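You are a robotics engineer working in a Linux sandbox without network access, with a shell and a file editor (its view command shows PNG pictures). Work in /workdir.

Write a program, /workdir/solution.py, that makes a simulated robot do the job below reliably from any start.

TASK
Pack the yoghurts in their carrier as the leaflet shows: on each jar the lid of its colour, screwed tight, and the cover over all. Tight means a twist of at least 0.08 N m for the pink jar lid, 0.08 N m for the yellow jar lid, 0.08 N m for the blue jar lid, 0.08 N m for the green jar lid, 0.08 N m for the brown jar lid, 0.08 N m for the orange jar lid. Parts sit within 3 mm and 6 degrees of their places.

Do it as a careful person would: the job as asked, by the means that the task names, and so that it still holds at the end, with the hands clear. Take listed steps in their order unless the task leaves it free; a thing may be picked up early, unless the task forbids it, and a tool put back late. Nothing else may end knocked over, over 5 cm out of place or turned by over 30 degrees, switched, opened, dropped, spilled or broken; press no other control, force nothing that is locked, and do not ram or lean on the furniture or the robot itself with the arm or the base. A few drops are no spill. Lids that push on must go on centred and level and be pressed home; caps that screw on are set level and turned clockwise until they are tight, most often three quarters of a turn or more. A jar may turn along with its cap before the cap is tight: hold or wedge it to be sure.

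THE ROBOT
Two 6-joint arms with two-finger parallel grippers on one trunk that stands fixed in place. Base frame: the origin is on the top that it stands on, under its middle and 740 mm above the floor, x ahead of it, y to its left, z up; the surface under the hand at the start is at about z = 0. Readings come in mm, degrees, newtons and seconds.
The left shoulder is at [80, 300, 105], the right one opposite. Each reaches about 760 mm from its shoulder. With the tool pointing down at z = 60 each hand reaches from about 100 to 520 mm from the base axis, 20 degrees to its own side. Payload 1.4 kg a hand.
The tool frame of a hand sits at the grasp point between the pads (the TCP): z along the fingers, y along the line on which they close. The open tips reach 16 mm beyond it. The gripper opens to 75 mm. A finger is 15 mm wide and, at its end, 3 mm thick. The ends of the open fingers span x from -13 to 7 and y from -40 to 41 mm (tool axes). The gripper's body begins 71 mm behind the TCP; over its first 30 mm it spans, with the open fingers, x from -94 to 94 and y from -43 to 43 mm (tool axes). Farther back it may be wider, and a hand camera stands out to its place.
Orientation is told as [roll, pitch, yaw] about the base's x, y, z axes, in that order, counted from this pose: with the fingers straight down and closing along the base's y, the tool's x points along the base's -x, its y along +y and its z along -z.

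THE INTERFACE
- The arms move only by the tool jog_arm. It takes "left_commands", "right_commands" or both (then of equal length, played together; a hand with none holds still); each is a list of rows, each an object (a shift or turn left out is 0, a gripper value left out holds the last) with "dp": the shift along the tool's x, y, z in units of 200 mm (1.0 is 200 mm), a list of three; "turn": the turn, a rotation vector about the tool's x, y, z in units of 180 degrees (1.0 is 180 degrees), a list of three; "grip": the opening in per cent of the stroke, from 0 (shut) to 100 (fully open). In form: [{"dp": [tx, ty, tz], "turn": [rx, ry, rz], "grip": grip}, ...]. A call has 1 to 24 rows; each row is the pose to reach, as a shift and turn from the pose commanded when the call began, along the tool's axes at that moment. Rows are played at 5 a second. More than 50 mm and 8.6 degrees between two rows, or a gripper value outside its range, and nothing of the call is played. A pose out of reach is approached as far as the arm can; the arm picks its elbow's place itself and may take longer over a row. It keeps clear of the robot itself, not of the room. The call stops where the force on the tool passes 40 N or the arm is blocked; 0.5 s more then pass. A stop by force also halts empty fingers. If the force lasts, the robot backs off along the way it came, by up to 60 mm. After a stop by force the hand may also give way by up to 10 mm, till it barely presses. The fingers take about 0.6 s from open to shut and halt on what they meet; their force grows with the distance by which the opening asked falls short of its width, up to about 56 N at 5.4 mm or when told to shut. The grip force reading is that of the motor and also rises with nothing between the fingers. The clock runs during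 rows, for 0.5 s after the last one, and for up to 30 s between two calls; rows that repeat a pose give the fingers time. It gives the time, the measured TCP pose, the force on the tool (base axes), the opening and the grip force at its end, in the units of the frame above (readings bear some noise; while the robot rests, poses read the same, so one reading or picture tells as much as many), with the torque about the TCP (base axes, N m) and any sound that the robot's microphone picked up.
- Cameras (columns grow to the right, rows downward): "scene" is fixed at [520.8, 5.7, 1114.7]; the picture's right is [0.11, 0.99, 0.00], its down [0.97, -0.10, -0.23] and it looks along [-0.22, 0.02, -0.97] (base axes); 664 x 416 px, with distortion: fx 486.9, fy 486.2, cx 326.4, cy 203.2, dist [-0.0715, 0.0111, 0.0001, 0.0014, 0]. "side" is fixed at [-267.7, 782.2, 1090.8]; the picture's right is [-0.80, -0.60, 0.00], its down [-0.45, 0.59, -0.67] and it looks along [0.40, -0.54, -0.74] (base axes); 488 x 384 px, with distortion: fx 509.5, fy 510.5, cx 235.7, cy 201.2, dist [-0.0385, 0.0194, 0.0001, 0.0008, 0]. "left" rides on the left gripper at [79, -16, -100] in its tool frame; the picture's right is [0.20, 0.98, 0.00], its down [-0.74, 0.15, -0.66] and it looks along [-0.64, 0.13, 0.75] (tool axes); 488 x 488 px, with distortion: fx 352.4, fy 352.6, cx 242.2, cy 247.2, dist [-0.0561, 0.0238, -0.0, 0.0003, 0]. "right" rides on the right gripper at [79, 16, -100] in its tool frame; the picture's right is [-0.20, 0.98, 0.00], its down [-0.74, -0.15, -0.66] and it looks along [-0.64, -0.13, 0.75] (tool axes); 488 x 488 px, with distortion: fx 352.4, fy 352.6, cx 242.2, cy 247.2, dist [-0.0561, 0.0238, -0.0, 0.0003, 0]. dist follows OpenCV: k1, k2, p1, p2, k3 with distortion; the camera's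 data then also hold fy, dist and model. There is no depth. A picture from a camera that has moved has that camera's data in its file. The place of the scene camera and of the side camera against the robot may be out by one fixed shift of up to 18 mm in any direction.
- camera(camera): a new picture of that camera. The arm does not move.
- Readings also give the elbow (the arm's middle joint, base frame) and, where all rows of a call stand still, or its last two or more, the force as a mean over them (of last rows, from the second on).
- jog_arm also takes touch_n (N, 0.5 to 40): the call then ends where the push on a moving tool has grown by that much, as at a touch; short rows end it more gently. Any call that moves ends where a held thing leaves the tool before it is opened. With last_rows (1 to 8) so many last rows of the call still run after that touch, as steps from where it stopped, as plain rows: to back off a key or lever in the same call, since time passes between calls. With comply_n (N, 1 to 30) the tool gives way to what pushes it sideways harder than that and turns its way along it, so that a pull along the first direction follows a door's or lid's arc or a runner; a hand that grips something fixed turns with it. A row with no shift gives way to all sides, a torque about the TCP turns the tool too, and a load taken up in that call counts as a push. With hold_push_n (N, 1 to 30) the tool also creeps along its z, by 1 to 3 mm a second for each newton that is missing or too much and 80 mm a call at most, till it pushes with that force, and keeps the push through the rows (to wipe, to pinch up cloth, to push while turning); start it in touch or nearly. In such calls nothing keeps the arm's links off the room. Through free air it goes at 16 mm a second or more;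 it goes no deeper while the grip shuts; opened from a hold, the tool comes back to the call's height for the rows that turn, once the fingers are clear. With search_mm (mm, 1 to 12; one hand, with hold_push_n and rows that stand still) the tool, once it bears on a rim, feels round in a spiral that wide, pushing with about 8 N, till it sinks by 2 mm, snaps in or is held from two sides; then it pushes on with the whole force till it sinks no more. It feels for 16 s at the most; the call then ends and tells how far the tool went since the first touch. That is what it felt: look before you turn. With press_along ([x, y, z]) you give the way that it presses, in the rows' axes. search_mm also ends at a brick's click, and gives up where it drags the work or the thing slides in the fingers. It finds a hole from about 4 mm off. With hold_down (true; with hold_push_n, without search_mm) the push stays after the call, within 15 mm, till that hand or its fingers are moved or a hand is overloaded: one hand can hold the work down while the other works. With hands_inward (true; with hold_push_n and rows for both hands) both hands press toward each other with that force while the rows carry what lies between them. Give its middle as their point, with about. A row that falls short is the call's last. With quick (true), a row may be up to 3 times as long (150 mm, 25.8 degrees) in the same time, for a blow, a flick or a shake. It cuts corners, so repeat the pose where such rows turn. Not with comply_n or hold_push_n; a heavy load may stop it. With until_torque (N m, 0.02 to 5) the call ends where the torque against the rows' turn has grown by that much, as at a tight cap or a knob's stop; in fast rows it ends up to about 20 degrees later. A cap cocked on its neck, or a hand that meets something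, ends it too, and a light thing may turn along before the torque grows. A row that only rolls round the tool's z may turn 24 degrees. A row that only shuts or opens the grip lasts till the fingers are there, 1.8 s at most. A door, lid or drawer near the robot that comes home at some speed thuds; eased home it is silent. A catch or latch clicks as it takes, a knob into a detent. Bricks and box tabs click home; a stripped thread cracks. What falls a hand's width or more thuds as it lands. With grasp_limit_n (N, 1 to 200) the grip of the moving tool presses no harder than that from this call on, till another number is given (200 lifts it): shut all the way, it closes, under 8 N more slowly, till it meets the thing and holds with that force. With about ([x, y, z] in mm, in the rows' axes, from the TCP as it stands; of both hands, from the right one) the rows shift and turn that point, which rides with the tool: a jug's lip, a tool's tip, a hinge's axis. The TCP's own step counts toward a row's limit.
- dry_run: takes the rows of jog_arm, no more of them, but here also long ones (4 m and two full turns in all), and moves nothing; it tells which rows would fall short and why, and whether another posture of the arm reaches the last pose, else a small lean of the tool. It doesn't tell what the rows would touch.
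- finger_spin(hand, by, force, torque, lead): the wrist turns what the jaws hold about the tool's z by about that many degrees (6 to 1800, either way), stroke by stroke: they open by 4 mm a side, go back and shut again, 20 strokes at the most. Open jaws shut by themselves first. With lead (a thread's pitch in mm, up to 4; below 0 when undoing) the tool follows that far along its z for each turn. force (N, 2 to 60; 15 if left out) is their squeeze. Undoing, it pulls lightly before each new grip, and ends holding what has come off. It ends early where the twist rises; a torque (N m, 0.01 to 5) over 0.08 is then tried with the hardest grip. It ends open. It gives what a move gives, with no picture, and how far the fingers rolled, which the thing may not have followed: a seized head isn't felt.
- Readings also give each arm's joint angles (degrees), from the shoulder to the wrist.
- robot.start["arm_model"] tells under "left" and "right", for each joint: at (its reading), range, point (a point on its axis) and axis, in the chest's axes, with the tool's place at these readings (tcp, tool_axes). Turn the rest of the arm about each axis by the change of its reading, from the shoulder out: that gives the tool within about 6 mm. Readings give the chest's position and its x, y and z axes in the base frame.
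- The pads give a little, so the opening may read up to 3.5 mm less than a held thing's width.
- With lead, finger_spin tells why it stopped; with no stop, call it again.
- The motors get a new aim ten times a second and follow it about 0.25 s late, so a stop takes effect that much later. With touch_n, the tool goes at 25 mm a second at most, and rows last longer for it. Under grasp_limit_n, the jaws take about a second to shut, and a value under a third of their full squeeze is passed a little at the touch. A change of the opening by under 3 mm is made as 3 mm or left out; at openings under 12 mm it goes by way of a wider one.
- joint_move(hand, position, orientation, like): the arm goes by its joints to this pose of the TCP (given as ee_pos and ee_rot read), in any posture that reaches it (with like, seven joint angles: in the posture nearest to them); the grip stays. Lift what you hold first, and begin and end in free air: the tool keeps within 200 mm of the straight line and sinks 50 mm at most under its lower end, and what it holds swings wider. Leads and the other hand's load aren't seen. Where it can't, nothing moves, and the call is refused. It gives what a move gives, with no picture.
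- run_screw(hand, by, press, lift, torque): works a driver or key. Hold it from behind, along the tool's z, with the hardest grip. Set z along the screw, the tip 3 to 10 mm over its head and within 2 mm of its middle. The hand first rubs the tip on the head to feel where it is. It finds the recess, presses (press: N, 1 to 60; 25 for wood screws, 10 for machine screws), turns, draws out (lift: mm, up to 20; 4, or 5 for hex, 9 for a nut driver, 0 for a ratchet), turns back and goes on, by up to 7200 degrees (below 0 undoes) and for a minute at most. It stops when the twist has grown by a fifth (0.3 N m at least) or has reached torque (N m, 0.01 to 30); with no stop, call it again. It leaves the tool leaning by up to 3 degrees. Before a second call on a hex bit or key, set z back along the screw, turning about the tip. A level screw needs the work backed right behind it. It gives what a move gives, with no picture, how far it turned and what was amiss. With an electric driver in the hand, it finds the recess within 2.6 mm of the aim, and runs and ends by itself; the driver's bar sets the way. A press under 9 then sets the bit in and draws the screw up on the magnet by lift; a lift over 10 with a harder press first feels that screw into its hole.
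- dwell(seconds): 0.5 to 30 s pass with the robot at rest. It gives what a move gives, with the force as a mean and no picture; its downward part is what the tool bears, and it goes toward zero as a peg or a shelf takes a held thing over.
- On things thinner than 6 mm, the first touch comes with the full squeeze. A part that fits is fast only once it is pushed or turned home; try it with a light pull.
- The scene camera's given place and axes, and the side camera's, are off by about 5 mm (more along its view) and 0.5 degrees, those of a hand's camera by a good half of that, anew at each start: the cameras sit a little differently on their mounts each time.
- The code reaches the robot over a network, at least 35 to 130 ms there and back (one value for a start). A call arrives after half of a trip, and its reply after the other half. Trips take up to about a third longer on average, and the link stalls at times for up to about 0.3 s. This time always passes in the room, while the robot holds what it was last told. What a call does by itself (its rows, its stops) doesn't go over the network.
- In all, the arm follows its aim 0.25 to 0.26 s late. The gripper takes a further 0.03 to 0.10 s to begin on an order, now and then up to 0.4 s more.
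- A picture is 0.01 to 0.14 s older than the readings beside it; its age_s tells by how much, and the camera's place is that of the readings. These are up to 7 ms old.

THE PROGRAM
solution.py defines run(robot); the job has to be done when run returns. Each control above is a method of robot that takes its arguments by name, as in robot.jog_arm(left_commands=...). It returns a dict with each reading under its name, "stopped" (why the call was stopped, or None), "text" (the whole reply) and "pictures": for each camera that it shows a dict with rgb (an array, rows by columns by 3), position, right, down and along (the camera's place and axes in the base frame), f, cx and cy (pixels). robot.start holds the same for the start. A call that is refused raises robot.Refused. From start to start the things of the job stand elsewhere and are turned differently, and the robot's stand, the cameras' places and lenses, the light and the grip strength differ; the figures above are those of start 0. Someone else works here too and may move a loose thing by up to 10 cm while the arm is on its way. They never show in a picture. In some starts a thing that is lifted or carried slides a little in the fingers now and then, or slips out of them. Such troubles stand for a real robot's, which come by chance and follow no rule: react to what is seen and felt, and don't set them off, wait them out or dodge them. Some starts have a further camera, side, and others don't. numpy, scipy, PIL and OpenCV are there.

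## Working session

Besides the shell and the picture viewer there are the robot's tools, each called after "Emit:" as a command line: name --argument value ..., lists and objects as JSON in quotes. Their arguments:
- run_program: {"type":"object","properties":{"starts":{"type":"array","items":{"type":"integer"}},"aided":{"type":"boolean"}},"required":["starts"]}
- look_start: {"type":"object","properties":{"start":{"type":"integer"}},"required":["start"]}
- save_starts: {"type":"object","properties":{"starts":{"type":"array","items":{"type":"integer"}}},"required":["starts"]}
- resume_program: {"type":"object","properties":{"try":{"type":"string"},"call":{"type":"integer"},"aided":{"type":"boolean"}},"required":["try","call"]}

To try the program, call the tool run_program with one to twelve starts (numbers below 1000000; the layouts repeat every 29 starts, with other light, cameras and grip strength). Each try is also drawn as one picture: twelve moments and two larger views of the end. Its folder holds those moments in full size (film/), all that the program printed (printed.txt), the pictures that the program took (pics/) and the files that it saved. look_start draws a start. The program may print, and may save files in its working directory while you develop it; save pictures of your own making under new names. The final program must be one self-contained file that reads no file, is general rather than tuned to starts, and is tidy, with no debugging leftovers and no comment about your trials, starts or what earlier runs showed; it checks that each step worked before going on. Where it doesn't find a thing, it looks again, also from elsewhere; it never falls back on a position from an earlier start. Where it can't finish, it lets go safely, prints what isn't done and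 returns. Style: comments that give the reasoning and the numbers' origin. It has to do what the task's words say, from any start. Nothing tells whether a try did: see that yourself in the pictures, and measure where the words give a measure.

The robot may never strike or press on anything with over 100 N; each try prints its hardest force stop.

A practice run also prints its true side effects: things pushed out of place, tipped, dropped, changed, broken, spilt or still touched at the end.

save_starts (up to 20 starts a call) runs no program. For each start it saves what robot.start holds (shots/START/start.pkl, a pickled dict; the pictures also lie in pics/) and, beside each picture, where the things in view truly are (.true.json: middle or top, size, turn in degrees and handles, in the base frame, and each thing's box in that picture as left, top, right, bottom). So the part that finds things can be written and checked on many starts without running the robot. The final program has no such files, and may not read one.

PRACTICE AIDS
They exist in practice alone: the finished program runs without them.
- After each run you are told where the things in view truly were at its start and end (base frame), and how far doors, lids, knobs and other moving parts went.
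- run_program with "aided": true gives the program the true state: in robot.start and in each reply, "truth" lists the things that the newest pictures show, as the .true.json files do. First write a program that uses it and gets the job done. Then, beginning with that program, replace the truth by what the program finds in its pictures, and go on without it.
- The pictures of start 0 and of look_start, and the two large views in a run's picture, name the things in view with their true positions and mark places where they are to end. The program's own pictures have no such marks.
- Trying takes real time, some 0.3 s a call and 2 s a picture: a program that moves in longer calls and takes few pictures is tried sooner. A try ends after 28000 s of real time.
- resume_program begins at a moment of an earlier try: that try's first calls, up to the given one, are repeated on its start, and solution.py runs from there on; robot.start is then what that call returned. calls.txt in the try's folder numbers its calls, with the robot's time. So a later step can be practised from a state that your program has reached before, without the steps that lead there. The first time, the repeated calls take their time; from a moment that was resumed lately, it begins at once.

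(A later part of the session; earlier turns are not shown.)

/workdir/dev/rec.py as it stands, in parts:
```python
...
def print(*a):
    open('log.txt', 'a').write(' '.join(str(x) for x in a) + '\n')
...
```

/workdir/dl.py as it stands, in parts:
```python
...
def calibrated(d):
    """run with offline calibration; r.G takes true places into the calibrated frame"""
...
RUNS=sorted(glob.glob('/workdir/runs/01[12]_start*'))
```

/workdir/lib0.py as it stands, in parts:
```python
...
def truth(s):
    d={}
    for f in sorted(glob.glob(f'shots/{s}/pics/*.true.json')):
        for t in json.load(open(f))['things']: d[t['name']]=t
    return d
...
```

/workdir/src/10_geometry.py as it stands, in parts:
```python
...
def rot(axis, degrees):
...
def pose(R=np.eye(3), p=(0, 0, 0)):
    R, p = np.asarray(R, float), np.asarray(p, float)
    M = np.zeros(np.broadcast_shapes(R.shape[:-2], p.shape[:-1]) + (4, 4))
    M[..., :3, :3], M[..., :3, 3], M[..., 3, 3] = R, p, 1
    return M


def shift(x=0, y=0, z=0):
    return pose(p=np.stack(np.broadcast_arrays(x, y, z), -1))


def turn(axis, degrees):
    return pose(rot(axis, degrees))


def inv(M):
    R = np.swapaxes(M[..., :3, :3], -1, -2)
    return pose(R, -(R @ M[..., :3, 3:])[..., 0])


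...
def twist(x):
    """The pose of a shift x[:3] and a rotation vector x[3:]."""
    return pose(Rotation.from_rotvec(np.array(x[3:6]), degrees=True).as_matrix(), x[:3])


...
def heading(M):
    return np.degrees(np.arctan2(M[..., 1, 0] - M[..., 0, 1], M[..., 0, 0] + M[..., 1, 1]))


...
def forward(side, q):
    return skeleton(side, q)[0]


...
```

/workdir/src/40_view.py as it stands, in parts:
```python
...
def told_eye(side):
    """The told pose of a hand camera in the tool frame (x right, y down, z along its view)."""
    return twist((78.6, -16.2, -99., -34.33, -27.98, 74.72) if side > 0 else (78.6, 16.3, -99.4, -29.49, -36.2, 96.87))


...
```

```bash
cd /workdir && cat src/45_carrier.py src/70_look.py
```

```text
# ---------------------------------------------------------------- the carrier, and calibration on it
# Measured in pictures: a 224 x 152 top with six square pockets, on a base that is 6 mm wider all round.

POCKET_HALF, POCKET_FLOOR, LEDGE = 26.1, -12., 8.
CARRIER_TOP = np.array([112., 76., 18.])
# The leaflet's "from above" picture: pink, yellow, blue in the far row, green, brown, orange in the near one.
POCKETS = {'pink': (-76, 40), 'yellow': (0, 40), 'blue': (76, 40),
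           'green': (-76, -40), 'brown': (0, -40), 'orange': (76, -40)}
POCKET_RIMS = [np.concatenate(part) for part in
               zip(*(rectangle(POCKET_HALF, POCKET_HALF, CARRIER_TOP[2], 8, middle) for middle in POCKETS.values()))]
TOP_RIM = rectangle(*CARRIER_TOP, 12)
FOOT_RIM = rectangle(*CARRIER_HALF[:2], -CARRIER_HALF[2], 12)
CARRIER_Z = 2 * BOARD_HALF[2] + CARRIER_HALF[2]


def facing(at, view, points, normals):
    """The cosine between each normal and the way to the camera."""
    return (unit(carry(inv(at), view.at[None, :3, 3]) - points) * normals).sum(-1)


def carrier_outline(at, view):
    points, normals = POCKET_RIMS
    edges = [Edges(points, np.cross(normals, UP), normals, view.lightness, .035)]
    points, normals = TOP_RIM
    edges.append(Edges(points, np.cross(normals, UP), -normals, view.lightness, .035))
    return edges


def carrier_guesses(view, count):
    """Poses at which the picture, flattened onto the level of the carrier's top, looks most like that top."""
    cell, half = 5., 28
    x, y = np.meshgrid(np.arange(40, 760, cell), np.arange(-520, 520, cell), indexing='ij')
    pixels = view.project(np.stack([x, y, np.full_like(x, CARRIER_Z + CARRIER_TOP[2])], -1))
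    free = (sample(view.free, pixels) > .5).astype(np.float32)
    flat = sample(cv2.GaussianBlur(view.lightness, (0, 0), 2), pixels) * free
    grid = np.stack(np.meshgrid(*[np.arange(-half, half + 1) * cell] * 2, indexing='ij'), -1)
    guesses = []
    for yaw in np.arange(-160, 20, 6):
        u, v = np.moveaxis(abs(grid @ rot(2, yaw)[:2, :2]), -1, 0)
        inside = ((u < 112) & (v < 76)).astype(np.float32)
        white = inside * ~((abs(wrap(u, 76)) < 25) & (abs(v - 40) < 25))
        area, bright, total, on_white, squares = (
            cv2.filter2D(image, -1, kernel, borderType=cv2.BORDER_CONSTANT) for image, kernel in
            ((free, inside), (free, white), (flat, inside), (flat, white), (flat * flat, inside)))
        area = np.maximum(area, 1)
        spread = np.maximum(squares - total ** 2 / area, 0) + .005 * area
        match = (on_white - total * bright / area) / np.sqrt(spread * np.maximum(bright - bright ** 2 / area, 1))
        match *= np.sqrt(area / inside.sum())
        peaks = np.argwhere((match == cv2.dilate(match, np.ones((9, 9)))) & (match > .25))
        guesses += [(match[i, j], x[i, j], y[i, j], yaw) for i, j in peaks]
    chosen = []
    for guess in sorted(guesses, reverse=True):
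        if len(chosen) < count and all(np.hypot(guess[1] - c[1], guess[2] - c[2]) > 20 or
                                       abs(wrap(guess[3] - c[3], 180)) > 8 for c in chosen):
            chosen.append(guess)
    return [shift(x, y, CARRIER_Z) @ turn(2, yaw) for _, x, y, yaw in chosen]


def see_carrier(view, expected=None, prisms=(), search=True):
    """The carrier's pose as this view shows it, or None."""
    def fit(guess, reaches):
        at, support = snap(guess, [view], carrier_outline, reaches, prisms=prisms)
        on_steps, seen = support[0]
        plausible = tilt(at) < 12 and abs(at[2, 3] - CARRIER_Z) < 45 and on_steps > max(45, .7 * seen)
        return (3 * on_steps - 2 * seen, at) if plausible else (0, None)

    if expected is not None:
        at = fit(expected, (5, 3, 1.5, 1, 1))[1]
        if at is not None or not search:
            return at
    fits = [fit(guess, (16, 12, 8, 5, 3, 1.5, 1)) for guess in carrier_guesses(view, 8)]
    return max(fits, key=lambda f: f[0], default=(0, None))[1]


def calibrate(arms, sightings):
    """Finds each arm's joint offsets and camera mount from views of the carrier, and gives the carrier's last pose.

    A sighting is a view with the carrier's pose in its camera's frame. All must put the carrier at one place, or at
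    two if it was moved in between. The spreads are those that the robot's description gives."""
    spread = np.r_[[2.] * 6, [3.] * 3, [.3] * 3]
    noise = np.array([.5, .5, .5, .15, .15, .15])
    seen = np.array([at for _, at in sightings])
    rough = np.array([view.at for view, _ in sightings]) @ seen
    halves = np.round((heading(rough) - heading(rough[-1])) / 180)      # the carrier looks the same both ways round
    seen, rough = seen @ turn(2, 180 * halves), rough @ turn(2, 180 * halves)
    q_read = np.array([view.q_read for view, _ in sightings])
    owner = np.array([arms.index(view.arm) for view, _ in sightings])

    def solve(first_after):
        def places(z):
            return np.array([shift(*rough[k, :2, 3], CARRIER_Z) @ turn(2, heading(rough[k])) @
                             twist(part * [30, 30, .6, .4, .4, 5]) for k, part in ((0, z[24:30]), (-1, z[30:]))])

        def residuals(z):
            miss = inv(places(z))[(np.arange(len(seen)) >= first_after).astype(int)]
            for k, arm in enumerate(arms):
                x, own = z[12 * k:12 * k + 12] * spread, owner == k
                miss[own] = (miss[own] @ forward(arm.side, q_read[own] + x[:6]) @ twist(x[6:]) @
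                             told_eye(arm.side) @ seen[own])
            turns = Rotation.from_matrix(miss[:, :3, :3]).as_rotvec(degrees=True)
            return np.r_[(np.c_[miss[:, :3, 3], turns] / noise).ravel(), z]

        rough_fit = least_squares(residuals, np.zeros(36), loss='soft_l1', f_scale=3, max_nfev=15)
        fit = least_squares(residuals, rough_fit.x, loss='cauchy', f_scale=3, max_nfev=15)
        return fit.cost + (15 if first_after else 0), fit.x, places(fit.x)[1]

    best = solve(0)
    if best[0] > 12 + 5 * len(seen):            # noise alone costs about 3 a view
        best = min([best] + [solve(k) for k in range(1, len(seen))], key=lambda fit: fit[0])
    for k, arm in enumerate(arms):
        arm.offsets, arm.mount = np.split(best[1][12 * k:12 * k + 12] * spread, 2)
    return best[2]


# ---------------------------------------------------------------- moving about and looking

PARKED = np.array([0., -55., 118., 75., 0., 0.])                # folded back over the arm's own base


class Observer:
    """Moves the arms through free air and keeps the room up to date with what their cameras see."""

    def __init__(self, robot):
        self.link, self.room = Link(robot), Room()
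        self.arms = self.room.arms = [Arm(self.link, 'left'), Arm(self.link, 'right')]
        self.carrier, self.cover = Thing('carrier'), Thing('cover')
        self.jars = {colour: Thing('jar', colour) for colour in POCKETS}
        self.lids = {colour: Thing('lid', colour) for colour in POCKETS}
        self.room.things = [self.carrier, self.cover, *self.jars.values(), *self.lids.values()]
        self.lens = {}                          # for each arm a view that stands for any taken with open fingers
        self.sightings = []

    def shoot(self, arm):
        return View(arm, self.link.call('camera', camera=arm.name)['pictures'][arm.name])

    def travel(self, arm, q, opening=None, load=None, ignore=()):
        """Takes an arm to these joint angles, after the other one has made way."""
        for other in self.arms:
            if other is not arm:
                self.park(other)
        self.move(arm, q, opening, load, ignore)

    def move(self, arm, q, opening=None, load=None, ignore=()):
        widest = arm.width if opening is None else max(arm.width, opening)
        path = route(self.room, arm, q, widest, load, ignore)
        if path is None:
            raise Trouble(f'the {arm.name} arm has no free way')
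        arm.follow(path[1:], 40. if load is None else 30., opening=opening)
        arm.find_aim()

    def park(self, arm):
        if abs(arm.q - PARKED).max() > 6:
            self.move(arm, PARKED)

    def viewpoints(self, arm, targets, distances):
        """Joint angles from which the arm can safely look at one of the targets, with a cost for each."""
        q = arm.solve(np.concatenate([sweet_poses(arm, target, distances) for target in targets]))
        q = q[arm.slack(q) > 1]
        gap = self.room.clearance(arm, q, FULL_OPENING)
        return q[gap > 14], (crowding(gap, AMPLE) + .3 * crowding(arm.slack(q), 8))[gap > 14]

    def in_sight(self, arm, q, points, ignore=()):
        """For each row of joint angles and each point: whether it would show, and the way from it to the camera."""
        lens = self.lens[arm]
        tool, shoulder, elbow = skeleton(arm.side, q)[:3]
        camera = tool @ lens.eye
        roomy = lens.cached('roomy', lambda: cv2.erode(lens.free, np.ones((21, 21))))
        shows = sample(roomy, lens.pixels(carry(inv(camera), points))) > .5
        way = camera[:, None, :3, 3] - points
        row, point = np.nonzero(shows)
        steps = np.minimum([20, 40, 65, 95, 130, 170, 220, 280], norm(way[row, point])[:, None])
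        probes = points[point, None] + unit(way[row, point])[:, None] * steps[..., None]
        offset, upper = probes - shoulder[row, None], unit(elbow - shoulder)[row, None]
        along = np.clip((offset * upper).sum(-1, keepdims=True), 0, UPPER_ARM)
        balls = np.concatenate([probes, np.zeros(probes.shape[:-1] + (1,))], -1)
        clear = gaps(balls, self.room.obstacles(arm, ignore) + arm.pedestal()) > 6
        shows[row, point] = (clear & (norm(offset - along * upper) > 55)).all(1)
        return shows, way

    def look_from(self, arm, q, cost):
        """A view from the cheapest of these joint angles that the arm can get to."""
        for k in np.argsort(cost)[:4]:
            try:
                self.travel(arm, q[k], FULL_OPENING)
            except Trouble as trouble:
                print(trouble)
                continue
            return self.shoot(arm)
        return None

    def wake(self):
        """The hands start just over the things, so they first rise."""
        for arm in self.arms:
            self.lens[arm] = self.shoot(arm)
            arm.follow([arm.q + [0, -14, 0, 0, 0, 0]], opening=FULL_OPENING)
            arm.find_aim()

    def note_carrier(self, view, search=True):
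        at = see_carrier(view, self.carrier.at, search=search) if view else None
        if at is not None:
            self.sightings.append((view, inv(view.at) @ at))
            self.carrier.at = at
        return at is not None

    def recalibrate(self, views=()):
        self.carrier.at = calibrate(self.arms, self.sightings)
        for view in (*self.lens.values(), *views):
            view.update()

    def find_carrier(self, arm):
        for x, y in (360, 30), (470, 60), (340, -130), (340, 190), (240, 20), (480, -150), (480, 220):
            q, cost = self.viewpoints(arm, [(x, y, 48)], (320, 380))
            slant = angle_between(forward(arm.side, q)[:, :3, 3] - (x, y, 48), UP)
            if self.note_carrier(self.look_from(arm, q, cost + (slant / 25) ** 2 + (norm(q - arm.q) / 150) ** 2)):
                return True
        return False

    def calibrate_on_carrier(self):
        """Views of the carrier with the wrist turned every way tell the joints' offsets from the camera's."""
        views = []
        for arm in self.arms:
            if self.carrier.at is None and not self.find_carrier(arm):
                continue
            for lean, roll, distance, slant in ((0, 0, 300, 36), (0, 85, 230, 24), (35, 30, 220, 45),
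                                                (0, 0, 220, 60), (-35, -30, 220, 45), (0, -85, 230, 24)):
                top = carry(self.carrier.at, CARRIER_TOP * UP[None])
                q, cost = self.viewpoints(arm, top, (200, 230, 260, 300, 360))
                way = (forward(arm.side, q) @ told_eye(arm.side))[:, :3, 3] - top
                cost += (((q[:, 4] - lean) / 14) ** 2 + ((q[:, 5] - roll) / 30) ** 2 +
                         ((norm(way) - distance) / 60) ** 2 + ((angle_between(way, UP) - slant) / 20) ** 2)
                views.append(self.look_from(arm, q, cost))
                if not self.note_carrier(views[-1]):
                    self.find_carrier(arm)
        if len(self.sightings) < 4:
            raise Trouble('the carrier was not found')
        views = [view for view in views if view]
        self.recalibrate(views)
        return views

    def sweep(self, cells, looks=1.6, earlier=()):
        """Takes a few views in which each of the cells shows about so many times, and yields them one by one."""
        def worth(arm, q):
            shows, way = self.in_sight(arm, q, cells)
            return shows * np.minimum(1, 340 / norm(way)) ** 2 * np.clip((68 - angle_between(way, UP)) / 20, 0, 1)

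        need = np.full(len(cells), looks)
        for view in earlier:
            need -= .5 * worth(view.arm, (view.q_read + view.arm.offsets)[None])[0]
        random, pool = np.random.default_rng(len(self.sightings) + int(self.link.readings['time'])), []
        for arm in self.arms:
            own = cells[norm((cells - base_of(arm.side))[:, :2]) < 620]
            if len(own):
                targets = own[random.permutation(len(own))[:40]]
                q, cost = self.viewpoints(arm, targets, (220, 290, 350, 410))
                picked = random.permutation(len(q))[:900]
                pool += zip([arm] * len(picked), q[picked], 1 / (1 + .3 * cost[picked]), worth(arm, q[picked]))
        chosen = []
        while pool and len(chosen) < 20:
            need = np.maximum(need, 0)
            gains = [share * (np.minimum(seen, need) * need).sum() for _, _, share, seen in pool]
            if max(gains) < min(2.5, .1 * len(cells)):
                break
            chosen.append(pool.pop(int(np.argmax(gains))))
            need -= chosen[-1][3]
        for arm in sorted(self.arms, key=lambda a: -abs(a.q - PARKED).max()):
            todo = [q for owner, q, _, _ in chosen if owner is arm]
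            while todo:
                q = todo.pop(int(np.argmin([norm(q - arm.q) for q in todo])))
                view = self.look_from(arm, q[None], [0])
                if view:
                    yield view

    def table_cells(self):
        x, y = combinations(np.arange(90, 601, 42.5), np.arange(-460, 461, 40))
        return np.c_[x, y, np.full(len(x), 25.)]
```

```bash
cd /workdir && cat dev/rec.py dev/collect.py dl.py lib0.py mont.py; ls exp; ls runs; cat t5.py
```

```text
# ---- practice hooks
import builtins, pickle, time, traceback, os
np.set_printoptions(precision=2, suppress=True, linewidth=220)
_REC = []
def print(*a):
    open('log.txt', 'a').write(' '.join(str(x) for x in a) + '\n')
_call = Link.call
def _rec_call(self, control, **kw):
    t0 = time.time()
    try: reply = _call(self, control, **kw)
    except Trouble as e:
        _REC.append(dict(control=control, kw=kw, refused=str(e))); raise
    d = {k: v for k, v in reply.items() if k not in ('pictures', 'arm_model')}
    pics = {c: dict(p, rgb=cv2.imencode('.png', p['rgb'])[1]) for c, p in (reply.get('pictures') or {}).items()}
    arms = getattr(self, 'arms', [])
    _REC.append(dict(control=control, kw=kw, reply=d, pics=pics, real=time.time() - t0, tag=getattr(self, 'tag', ''),
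                     cal={a.name: np.r_[a.offsets, a.mount] for a in arms}, aim={a.name: a.aim for a in arms}))
    for t in reply.get('truth') or []: self.truth[t['name']] = t
    return reply
Link.call = _rec_call
_init = Link.__init__
def _rec_init(self, robot):
    _init(self, robot); self.truth = {t['name']: t for t in robot.start.get('truth') or []}; self.arms = []
    _REC.append(dict(control='start', kw={}, reply={k: v for k, v in robot.start.items() if k not in ('pictures', 'arm_model')},
                     pics={c: dict(p, rgb=cv2.imencode('.png', p['rgb'])[1]) for c, p in (robot.start.get('pictures') or {}).items()}))
Link.__init__ = _rec_init
_ainit = Arm.__init__
def _rec_ainit(self, link, name):
    _ainit(self, link, name); link.arms.append(self)
Arm.__init__ = _rec_ainit
def _dump(): pickle.dump(_REC, open('rec.pkl', 'wb'))


def run(robot):
    try: collect(robot)
    except Exception: print(traceback.format_exc())
    _dump()
def collect(robot):
    t0 = time.time()
    o = Observer(robot); link, room = o.link, o.room
    o.wake(); link.tag = 'carrier'
    views = o.calibrate_on_carrier(); link.tag = 'survey'
    print('cal', [np.r_[a.offsets, a.mount] for a in o.arms], o.carrier.at[:3, 3], time.process_time())
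    for v in o.sweep(o.table_cells(), earlier=views):
        o.note_carrier(v, False); print(v.arm.name, v.q_read, time.process_time())
    o.recalibrate(); print('cal', [np.r_[a.offsets, a.mount] for a in o.arms], o.carrier.at[:3, 3], len(o.sightings))
    room.board = shift(372, 26, 6)
    rng = np.random.default_rng(int(abs(link.readings['left_ee_pos'][2] * 10)))
    room.things = []
    for name, t in link.truth.items():
        if 'board' in name or 'leaflet' in name: continue
        th = Thing('cover' if 'cover' in name else 'carrier' if 'carrier' in name else 'lid' if 'lid' in name else 'jar'); th.at = pose(rot(2, t['yaw']), t['centre']); th.t = t
        room.things.append(th)
        if t['tilt'] > 5 and th.kind == 'jar': th.prisms = lambda t=t: [Prism(shift(*t['centre']), (45, 45, 48), 45)]
    room.leaflet_x = 575
    for a in sorted(o.arms, key=lambda a: -abs(a.q - PARKED).max()):
        for th in room.things:
            p = th.at[:3, 3]
            if (p[1] > 0) != (a.side > 0) or th.kind == 'carrier': continue
            if th.kind == 'lid' and rng.random() < (.4 if th.t['tilt'] > 5 else .8): continue
            for k in range(2 if th.t['tilt'] > 30 and th.kind == 'jar' else 1):
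                q, cost = o.viewpoints(a, [p], (230, 280) if th.kind == 'cover' else (170, 200, 240))
                shows, way = o.in_sight(a, q, p[None], ignore=[th]); link.tag = th.t['name']
                wish = rot(2, rng.uniform(-180, 180)) @ rot(1, 35) @ UP
                o.look_from(a, q, cost + 10 * ~shows[:, 0] + (angle_between(way[:, 0], wish) / 30) ** 2 + (norm(way[:, 0]) / 150) ** 2 + (norm(q - a.q) / 150) ** 2)
    print('real', time.time() - t0, 'cpu', time.process_time())
"""offline loader"""
import glob,pickle,sys,time,os
for _f in sorted(glob.glob('/workdir/src/*.py')): exec(compile(open(_f).read(),_f,'exec'))
from mont import mont
np.set_printoptions(precision=2,suppress=True,linewidth=220)
class FakeLink:
    def __init__(s,r): s.readings=dict(r)
class Run: pass
def load(d):
    rec=pickle.load(open(d+'/rec.pkl','rb')); link=FakeLink(rec[0]['reply']); arms={h:Arm(link,h) for h in('left','right')}
    o=Run(); o.arms=arms; o.views=[]; o.rec=rec; o.truth={}; o.dir=d; o.link=link
    for k,e in enumerate(rec):
        if 'reply' not in e: continue
        link.readings.update(e['reply'])
        for t in e['reply'].get('truth') or []: o.truth[t['name']]=t
        for c,p in e['pics'].items():
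            if c in arms and k:
                v=View(arms[c],dict(p,rgb=cv2.imdecode(p['rgb'],1))); v.tag=e.get('tag',''); v.k=k; v.truth=dict(o.truth); v.cal=e['cal'][c]
                v.q_ee=inverse(arms[c].side,arms[c].read_pose()); o.views.append(v)
    return o
def bgr(v): return np.ascontiguousarray(v.rgb[...,::-1])
def dots(im,uv,c=(0,0,255),s=1,r=1):
    for p in np.reshape(uv,(-1,2)):
        if np.isfinite(p).all() and abs(p).max()<5000: cv2.circle(im,tuple(int(x) for x in np.round(((p+.5)*s-.5)*16)),int(16*r),c,-1,cv2.LINE_AA,4)
    return im
def big(im,s): return cv2.resize(im,None,fx=s,fy=s,interpolation=cv2.INTER_CUBIC)
def calibrated(d):
    """run with offline calibration; r.G takes true places into the calibrated frame"""
    r=load(d); f=d+'/cal.pkl'
    if not os.path.exists(f):
        S=[];K=[];last=None
        for v in r.views:
            if v.tag in('carrier','survey'):
                at=see_carrier(v,last,search=v.tag=='carrier')
                if at is not None: S.append((v,inv(v.at)@at)); K.append(v.k); last=at
        C=calibrate(list(r.arms.values()),S)
        pickle.dump(({h:(a.offsets,a.mount) for h,a in r.arms.items()},C,[(k,s[1]) for k,s in zip(K,S)]),open(f,'wb'))
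    cal,r.C,sg=pickle.load(open(f,'rb'))
    for h,a in r.arms.items(): a.offsets,a.mount=cal[h]
    for v in r.views: v.update()
    byk={v.k:v for v in r.views}; r.sightings=[(byk[k],m) for k,m in sg]
    t=r.truth['yoghurt carrier']; Ct=pose(rot(2,t['yaw']),[*t['centre'][:2],30]); y=t['yaw']+wrap(heading(r.C)-t['yaw'],180)
    r.G=pose(rot(2,y),[*r.C[:2,3],30])@inv(Ct); return r
def tpose(r,t): return r.G@pose(rot(2,t['yaw']),t['centre'])
RUNS=sorted(glob.glob('/workdir/runs/01[12]_start*'))
import json,pickle,numpy as np,cv2,glob,os
def truth(s):
    d={}
    for f in sorted(glob.glob(f'shots/{s}/pics/*.true.json')):
        for t in json.load(open(f))['things']: d[t['name']]=t
    return d
def start(s): return pickle.load(open(f'shots/{s}/start.pkl','rb'))
def save(name,rgb): cv2.imwrite(name,cv2.cvtColor(rgb,cv2.COLOR_RGB2BGR))
def proj(p,P):
    P=np.asarray(P,float)-np.asarray(p['position']); x=P@np.asarray(p['right']); y=P@np.asarray(p['down']); z=P@np.asarray(p['along'])
    x=x/z;y=y/z; k1,k2,p1,p2,k3=p['dist']; r2=x*x+y*y; k=1+k1*r2+k2*r2*r2
    return np.stack([p['f']*(x*k+2*p1*x*y+p2*(r2+2*x*x))+p['cx'],p['fy']*(y*k+p1*(r2+2*y*y)+2*p2*x*y)+p['cy']],-1)
import sys,cv2,numpy as np,glob
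def mont(ims,out,cols=4,scale=1.0):
    ims=[cv2.resize(i,None,fx=scale,fy=scale,interpolation=cv2.INTER_CUBIC if scale>1 else cv2.INTER_AREA) if scale!=1 else i for i in ims]
    H=max(i.shape[0] for i in ims);W=max(i.shape[1] for i in ims)
    rows=(len(ims)+cols-1)//cols; o=np.zeros((rows*H,min(cols,len(ims))*W,3),np.uint8)
    for k,i in enumerate(ims): o[k//cols*H:k//cols*H+i.shape[0],k%cols*W:k%cols*W+i.shape[1]]=i
    cv2.imwrite(out,o)
if __name__=='__main__':
    cols=int(sys.argv[1]);sc=float(sys.argv[2]);ims=[]
    for f in sys.argv[3:]:
        i=cv2.imread(f); cv2.putText(i,f.split('/')[-1][:-4],(3,i.shape[0]-5),0,0.6,(0,255,255),1); ims.append(i)
    mont(ims,'v/a.png',cols,sc)
base.py
cal0.py
e1.py
e2.py
e3.py
e4.py
e5.py
vis0.py
003_start0
004_start0
004_start16
005_start16
006_start16
007_start16
008_start16
009_start1
010_start1
011_start15
011_start19
011_start23
012_start11
012_start13
012_start14
012_start17
012_start22
012_start25
012_start27
012_start9
exec(open('exp/base.py').read());exec(open('exp/vis0.py').read())
from mont import mont
L=pickle.load(open('runs/008_start16/log.pkl','rb'))
off={'left':[ 0.13,0.64,-0.59,2.74,1.86,-1.6],'right':[ 1.02,0.42,-0.7,-3.29,-0.28,-0.3]}
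ims=[]
for l in [L[1],L[2],L[3]]:
    r=l['r'];p=l['pic'];Ml=pose(r['left_ee_pos'],r['left_ee_rot'])
    C=T(p=[5.4,-4.3,0])@fk('left',readq('left',r)+off['left'])@tw(np.array([-3.57,-1.93,5.34,0.07,-0.14,0.09]))@inv(Ml)@campose(p)
    M=T(p=[428,17,0])@inv(T(Rz(1.36),[12.4,8.4,0]))@T(p=[-428,-17,0])@fk('right',readq('right',r)+off['right'])
    a,z=np.meshgrid(np.arange(-120,120,.4),np.arange(-220,40,.4))
    side='-36' in l['tag'] or '144' in l['tag']
    side=abs((inv(M)@C)[1,3])>abs((inv(M)@C)[0,3])
    P=np.stack([a,0*a,z],-1) if side else np.stack([0*a,a,z],-1)
    im=samp(p['rgb'],project(p,C,P@M[:3,:3].T+M[:3,3]))[...,::-1]; im=(255*(im/255.)**.55).astype(np.uint8).copy()
    for k in range(-120,120,20): cv2.line(im,(int((k+120)/.4),0),(int((k+120)/.4),850),(0,0,255) if k==0 else (0,200,0),1); cv2.putText(im,str(k),(int((k+120)/.4)+2,645),0,.4,(0,0,255))
    for k in range(-220,40,20): cv2.line(im,(0,int((k+220)/.4)),(700,int((k+220)/.4)),(0,0,255) if k==0 else (0,200,0),1); cv2.putText(im,str(k),(2,int((k+220)/.4)-2),0,.4,(0,0,255))
    print(l['tag'],side,(inv(M)@C)[:3,3]); ims.append(im)
mont(ims,'v/a.png',3)
```

```bash
cd /workdir && cat > t6.py <<'EOF'
from dl import *
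import sys
def fk_model(side,q,x,model):
    off=x[:6]; M=forward(side,q+off); e=x[12:]
    if model=='B': M=shift(*e[:3])@M
    if model=='C': M=pose(p=rot(2,q[:,0])@e[:3])@M
    if model=='D': M=M@shift(*e[:3])
    if model=='F':
        P=forward(side,q+np.r_[off[:3],0,0,0]); M=M.copy(); M[:,:3,3]=P[:,:3,3]
    if model=='G':   # compensated at start pose
        q0=np.array([0.4,25.5,75,80,0,0]); d=forward(side,q0+off)[:3,3]-forward(side,q0)[:3,3]; M=shift(*(-d+e[:3]))@M
    if model=='H':   # wrist part compensated at start pose
        q0=np.array([0.4,25.5,75,80,0,0]); d=forward(side,q0+np.r_[0,0,0,off[3:]])[:3,3]-forward(side,q0)[:3,3]; M=shift(*(-d+e[:3]))@M
    return M@twist(x[6:12])@told_eye(side)
noise=np.array([.5,.5,.5,.15,.15,.15])
res={}
for d in RUNS:
    r=calibrated(d)
    for h,a in r.arms.items():
        S=[(v,m) for v,m in r.sightings if v.arm is a]
        q=np.array([v.q_read for v,m in S]); seen=np.array([m for v,m in S])
        T=np.array([pose(rot(2,v.truth['yoghurt carrier']['yaw']),v.truth['yoghurt carrier']['centre']) for v,m in S])
        rough=np.array([v.at for v,m in S])@seen
        seen=seen@turn(2,180*np.round((heading(rough)-heading(T))/180))
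        line=f'{d[-8:]} {h:5} n={len(S):2d} q0 {q[:,0].min():4.0f}..{q[:,0].max():4.0f}'
        for model in 'ABCDFGH':
            spread=np.r_[[3.]*6,[3.]*3,[.3]*3,[20. if model in 'BCD' else 3.]*3]
            def f(z):
                miss=inv(T)@fk_model(a.side,q,z*spread,model)@seen
                return np.r_[(np.c_[miss[:,:3,3],Rotation.from_matrix(miss[:,:3,:3]).as_rotvec(degrees=True)]/noise).ravel(),z]
            fit=least_squares(f,np.zeros(15),loss='soft_l1',f_scale=3)
            line+=f' {model}:{fit.cost:6.1f}'; res.setdefault(model,[]).append(np.r_[fit.cost,fit.x*spread])
        print(line)
for m,x in res.items(): print(m,np.mean(x,0),'\n ',np.std(x,0))
print(np.array(res['B']))
EOF
python3 t6.py
```

```text
_start15 left  n= 8 q0  -60.. -27 A:  50.9 B:  22.9 C:  30.1 D:  49.3 F:  65.6 G:  23.6 H:  23.8
_start15 right n= 6 q0   37..  53 A:  27.8 B:  19.3 C:  20.9 D:  26.4 F:  28.0 G:  21.5 H:  21.1
_start19 left  n= 7 q0  -62.. -28 A:  52.1 B:  35.6 C:  34.1 D:  51.2 F: 112.6 G:  36.5 H:  38.2
_start19 right n= 8 q0   34..  55 A: 141.6 B:  31.4 C:  69.9 D: 140.4 F: 145.6 G:  31.2 H:  32.3
_start23 left  n= 8 q0  -56.. -30 A:  59.8 B:  45.3 C:  56.6 D:  59.5 F:  81.2 G:  45.7 H:  45.8
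_start23 right n= 6 q0   43..  71 A:  41.5 B:  39.0 C:  35.2 D:  40.4 F:  37.8 G:  44.8 H:  44.6
_start11 left  n= 7 q0  -59.. -24 A:  86.1 B:  49.2 C:  57.2 D:  85.5 F:  95.0 G:  50.2 H:  50.4
_start11 right n= 6 q0   33..  60 A:  64.6 B:  52.9 C:  52.7 D:  64.2 F:  80.6 G:  55.4 H:  55.0
_start13 left  n= 7 q0  -59.. -25 A: 127.8 B:  22.5 C:  50.4 D: 127.4 F:  80.0 G:  23.1 H:  25.6
_start13 right n= 6 q0   32..  60 A:  79.0 B:  28.7 C:  33.3 D:  78.5 F:  57.3 G:  30.8 H:  32.9
_start14 left  n= 7 q0  -56.. -21 A:  86.3 B:  22.2 C:  41.2 D:  84.2 F:  66.0 G:  22.8 H:  24.1
_start14 right n= 6 q0   34..  70 A:  74.4 B:  27.6 C:  43.2 D:  72.7 F:  71.0 G:  28.7 H:  29.0
_start17 left  n= 8 q0  -40..  30 A:  94.5 B:  90.8 C:  94.1 D:  92.9 F: 104.7 G:  91.6 H:  91.0
_start17 right n= 7 q0   -2..  55 A:  74.1 B:  53.3 C:  63.8 D:  73.0 F:  53.4 G:  56.7 H:  57.5
_start22 left  n= 7 q0  -60.. -29 A:  34.8 B:  32.5 C:  31.5 D:  34.2 F: 111.0 G:  33.4 H:  34.9
_start22 right n= 6 q0   15..  58 A: 184.7 B:  28.7 C: 132.2 D: 173.4 F: 277.9 G:  28.1 H:  29.2
_start25 left  n= 7 q0  -52.. -16 A:  61.8 B:  33.6 C:  39.9 D:  59.1 F: 160.4 G:  34.9 H:  38.1
_start25 right n= 6 q0   32..  64 A: 130.0 B:  23.4 C:  40.3 D: 129.8 F: 101.9 G:  24.2 H:  25.7
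_start27 left  n= 7 q0  -52.. -15 A:  61.7 B:  26.6 C:  39.6 D:  58.6 F:  57.7 G:  26.9 H:  27.3
_start27 right n= 7 q0   36..  68 A: 602.8 B: 495.3 C: 530.6 D: 600.8 F: 601.0 G: 495.7 H: 496.9
2_start9 left  n= 7 q0  -51.. -10 A:  57.4 B:  43.8 C:  44.1 D:  56.2 F:  53.4 G:  44.1 H:  45.5
2_start9 right n= 7 q0   28..  54 A:  44.6 B:  40.3 C:  38.2 D:  43.3 F:  41.3 G:  40.9 H:  42.0
A [101.73   0.11   0.53  -0.34   1.25  -0.6   -0.16  -0.49  -0.5    0.66  -0.09   0.13   0.01   0.     0.     0.  ] 
  [115.55   1.33   1.52   2.33   3.48   1.3    2.03   2.17   2.57   4.95   0.23   0.21   0.03   0.     0.     0.  ]
B [57.49  0.17  0.23  0.08  1.21 -0.56 -0.2  -0.2  -0.24  1.23 -0.04  0.06  0.    1.94 -1.38  0.82] 
  [96.76  0.71  0.57  0.77  2.51  1.27  1.96  2.45  2.46  2.76  0.18  0.2   0.03 11.42  2.89  3.2 ]
C [71.78  0.19  0.48  0.43  0.61 -0.56 -0.23 -0.24 -0.38  1.38 -0.04  0.07  0.01  0.26 -1.07  3.92] 
  [102.89   0.92   0.81   1.41   3.56   1.29   1.94   2.39   2.4    5.12   0.18   0.2    0.03   7.77   4.48   3.28]
D [100.05   0.11   0.53  -0.35   1.26  -0.6   -0.17  -0.01  -0.01   0.02  -0.09   0.13   0.    -0.49  -0.49   0.71] 
  [115.13   1.33   1.51   2.35   3.51   1.3    2.03   0.05   0.06   0.11   0.23   0.21   0.02   2.14   2.56   5.07]
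F [112.89  -0.12  -0.33   0.85   0.98  -0.54   0.04  -0.13  -0.64   1.26  -0.1    0.05  -0.     0.     0.     0.  ] 
  [118.68   1.13   0.92   1.05   2.64   1.27   2.01   2.4    2.36   5.31   0.18   0.2    0.02   0.     0.     0.  ]
G [58.68  0.2   0.18  0.05  1.29 -0.56 -0.24 -0.21 -0.25  0.93 -0.03  0.06 -0.01 -2.93 -1.56  0.41] 
  [96.64  0.66  0.49  0.71  2.56  1.27  1.92  2.45  2.44  2.57  0.19  0.2   0.04  1.94  2.32  1.53]
H [59.57  0.16  0.12  0.25  1.15 -0.55 -0.21 -0.25 -0.26  0.84 -0.04  0.06 -0.01 -2.21 -2.38  1.79] 
  [96.64  0.65  0.43  0.42  2.63  1.26  1.95  2.42  2.47  2.53  0.19  0.2   0.04  2.7   3.02  2.08]
[[ 22.93  -0.18  -0.03  -0.28  -0.16   1.96   0.18   1.52  -3.74  -1.66  -0.23   0.08   0.02  -5.52  -4.46  -0.73]
 [ 19.29   0.06  -0.13   0.3    0.58  -2.15   4.53  -2.88   2.62   3.52  -0.36  -0.06  -0.06  -3.31   6.35   1.41]
 [ 35.58   1.03  -0.43   1.11  -0.87  -1.67  -3.68  -3.29  -1.55   0.4   -0.44  -0.13   0.05  -2.24  -5.76  -0.35]
 [ 31.4    0.57   0.29   0.57   3.08  -0.54  -0.14  -2.95  -1.77   0.83  -0.09  -0.11   0.01  15.71  -2.6   -0.68]
 [ 45.26  -0.06  -0.08  -0.06   1.01  -1.36   0.37  -1.6   -0.74  -0.02  -0.22  -0.23   0.     4.89   2.23  -3.6 ]
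 [ 38.97  -0.73   1.69  -1.45   1.78  -0.78   0.81   2.33   4.14   4.03   0.26   0.44  -0.04  -4.11  -4.61   5.46]
 [ 49.16  -0.24  -0.12   0.15   2.38   2.37  -1.29  -0.99  -2.79  -4.27  -0.19   0.21   0.03   6.47  -3.93  -2.63]
 [ 52.85  -0.62   0.91   0.59   2.22   0.07  -3.16   2.48  -0.8    1.96   0.23   0.3    0.04   5.05  -2.89   3.56]
 [ 22.54   1.36   0.09   0.12   3.9   -1.12   0.64  -1.48  -0.83  -0.92   0.1   -0.03   0.    12.65  -3.73  -2.08]
 [ 28.69  -0.61   1.2   -0.09   3.2    0.16   2.38   1.89  -0.74   3.02   0.04   0.2   -0.02   6.68   1.74   4.48]
 [ 22.22   0.96   0.23   0.3    3.01  -0.69   2.32   0.72   2.44   2.49  -0.03  -0.25  -0.04   9.94  -1.7   -0.55]
 [ 27.58  -0.44   0.28   0.78   2.48   0.69   0.99  -1.42  -2.42   3.68   0.19   0.13   0.01  10.53  -2.54   3.99]
 [ 90.85   0.49  -0.48   0.52  -0.21  -0.44  -3.37   2.54  -4.6    2.18  -0.36   0.14   0.06  -1.4   -2.36   1.36]
 [ 53.3   -0.91   0.39  -0.77   0.84  -0.55  -0.98  -1.06   3.75   5.1    0.07   0.24  -0.02  -6.94   2.13   1.3 ]
 [ 32.55   1.06   0.     0.73   0.08  -2.79  -2.03   2.09  -1.35  -1.23  -0.03   0.53   0.03  -0.69   1.1    4.45]
 [ 28.73   0.26   0.33  -1.3   -7.63  -1.04  -0.12   1.38  -0.31   6.91   0.02  -0.07   0.   -38.42  -3.04   3.48]
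 [ 33.61   1.66  -0.02   0.36  -1.1   -2.61  -0.69   3.84  -1.61  -3.01   0.04   0.13   0.02  -8.26  -2.21   3.81]
 [ 23.36   0.32   0.31   0.61   3.19  -1.56  -1.5    2.17   1.69  -3.26   0.07   0.09   0.    14.45  -2.31   3.19]
 [ 26.58   0.65   0.03   0.01   2.22  -0.69  -1.25  -5.2   -2.91   2.31   0.06  -0.04   0.03   6.97  -2.41  -3.02]
 [495.27  -0.55   1.24  -1.03   5.28   1.02   2.29   1.13   1.85   2.68  -0.03  -0.08  -0.04  15.98  -1.82  -2.21]
 [ 43.76   0.15  -0.73   1.58  -0.06  -0.44  -0.26  -1.87   3.69   0.28   0.02  -0.19  -0.02   5.12  -0.61   4.07]
 [ 40.25  -0.47   0.12  -1.04   1.45  -0.12  -0.47  -3.81   0.75   2.14  -0.03   0.06  -0.    -0.91   3.01  -6.62]]
```

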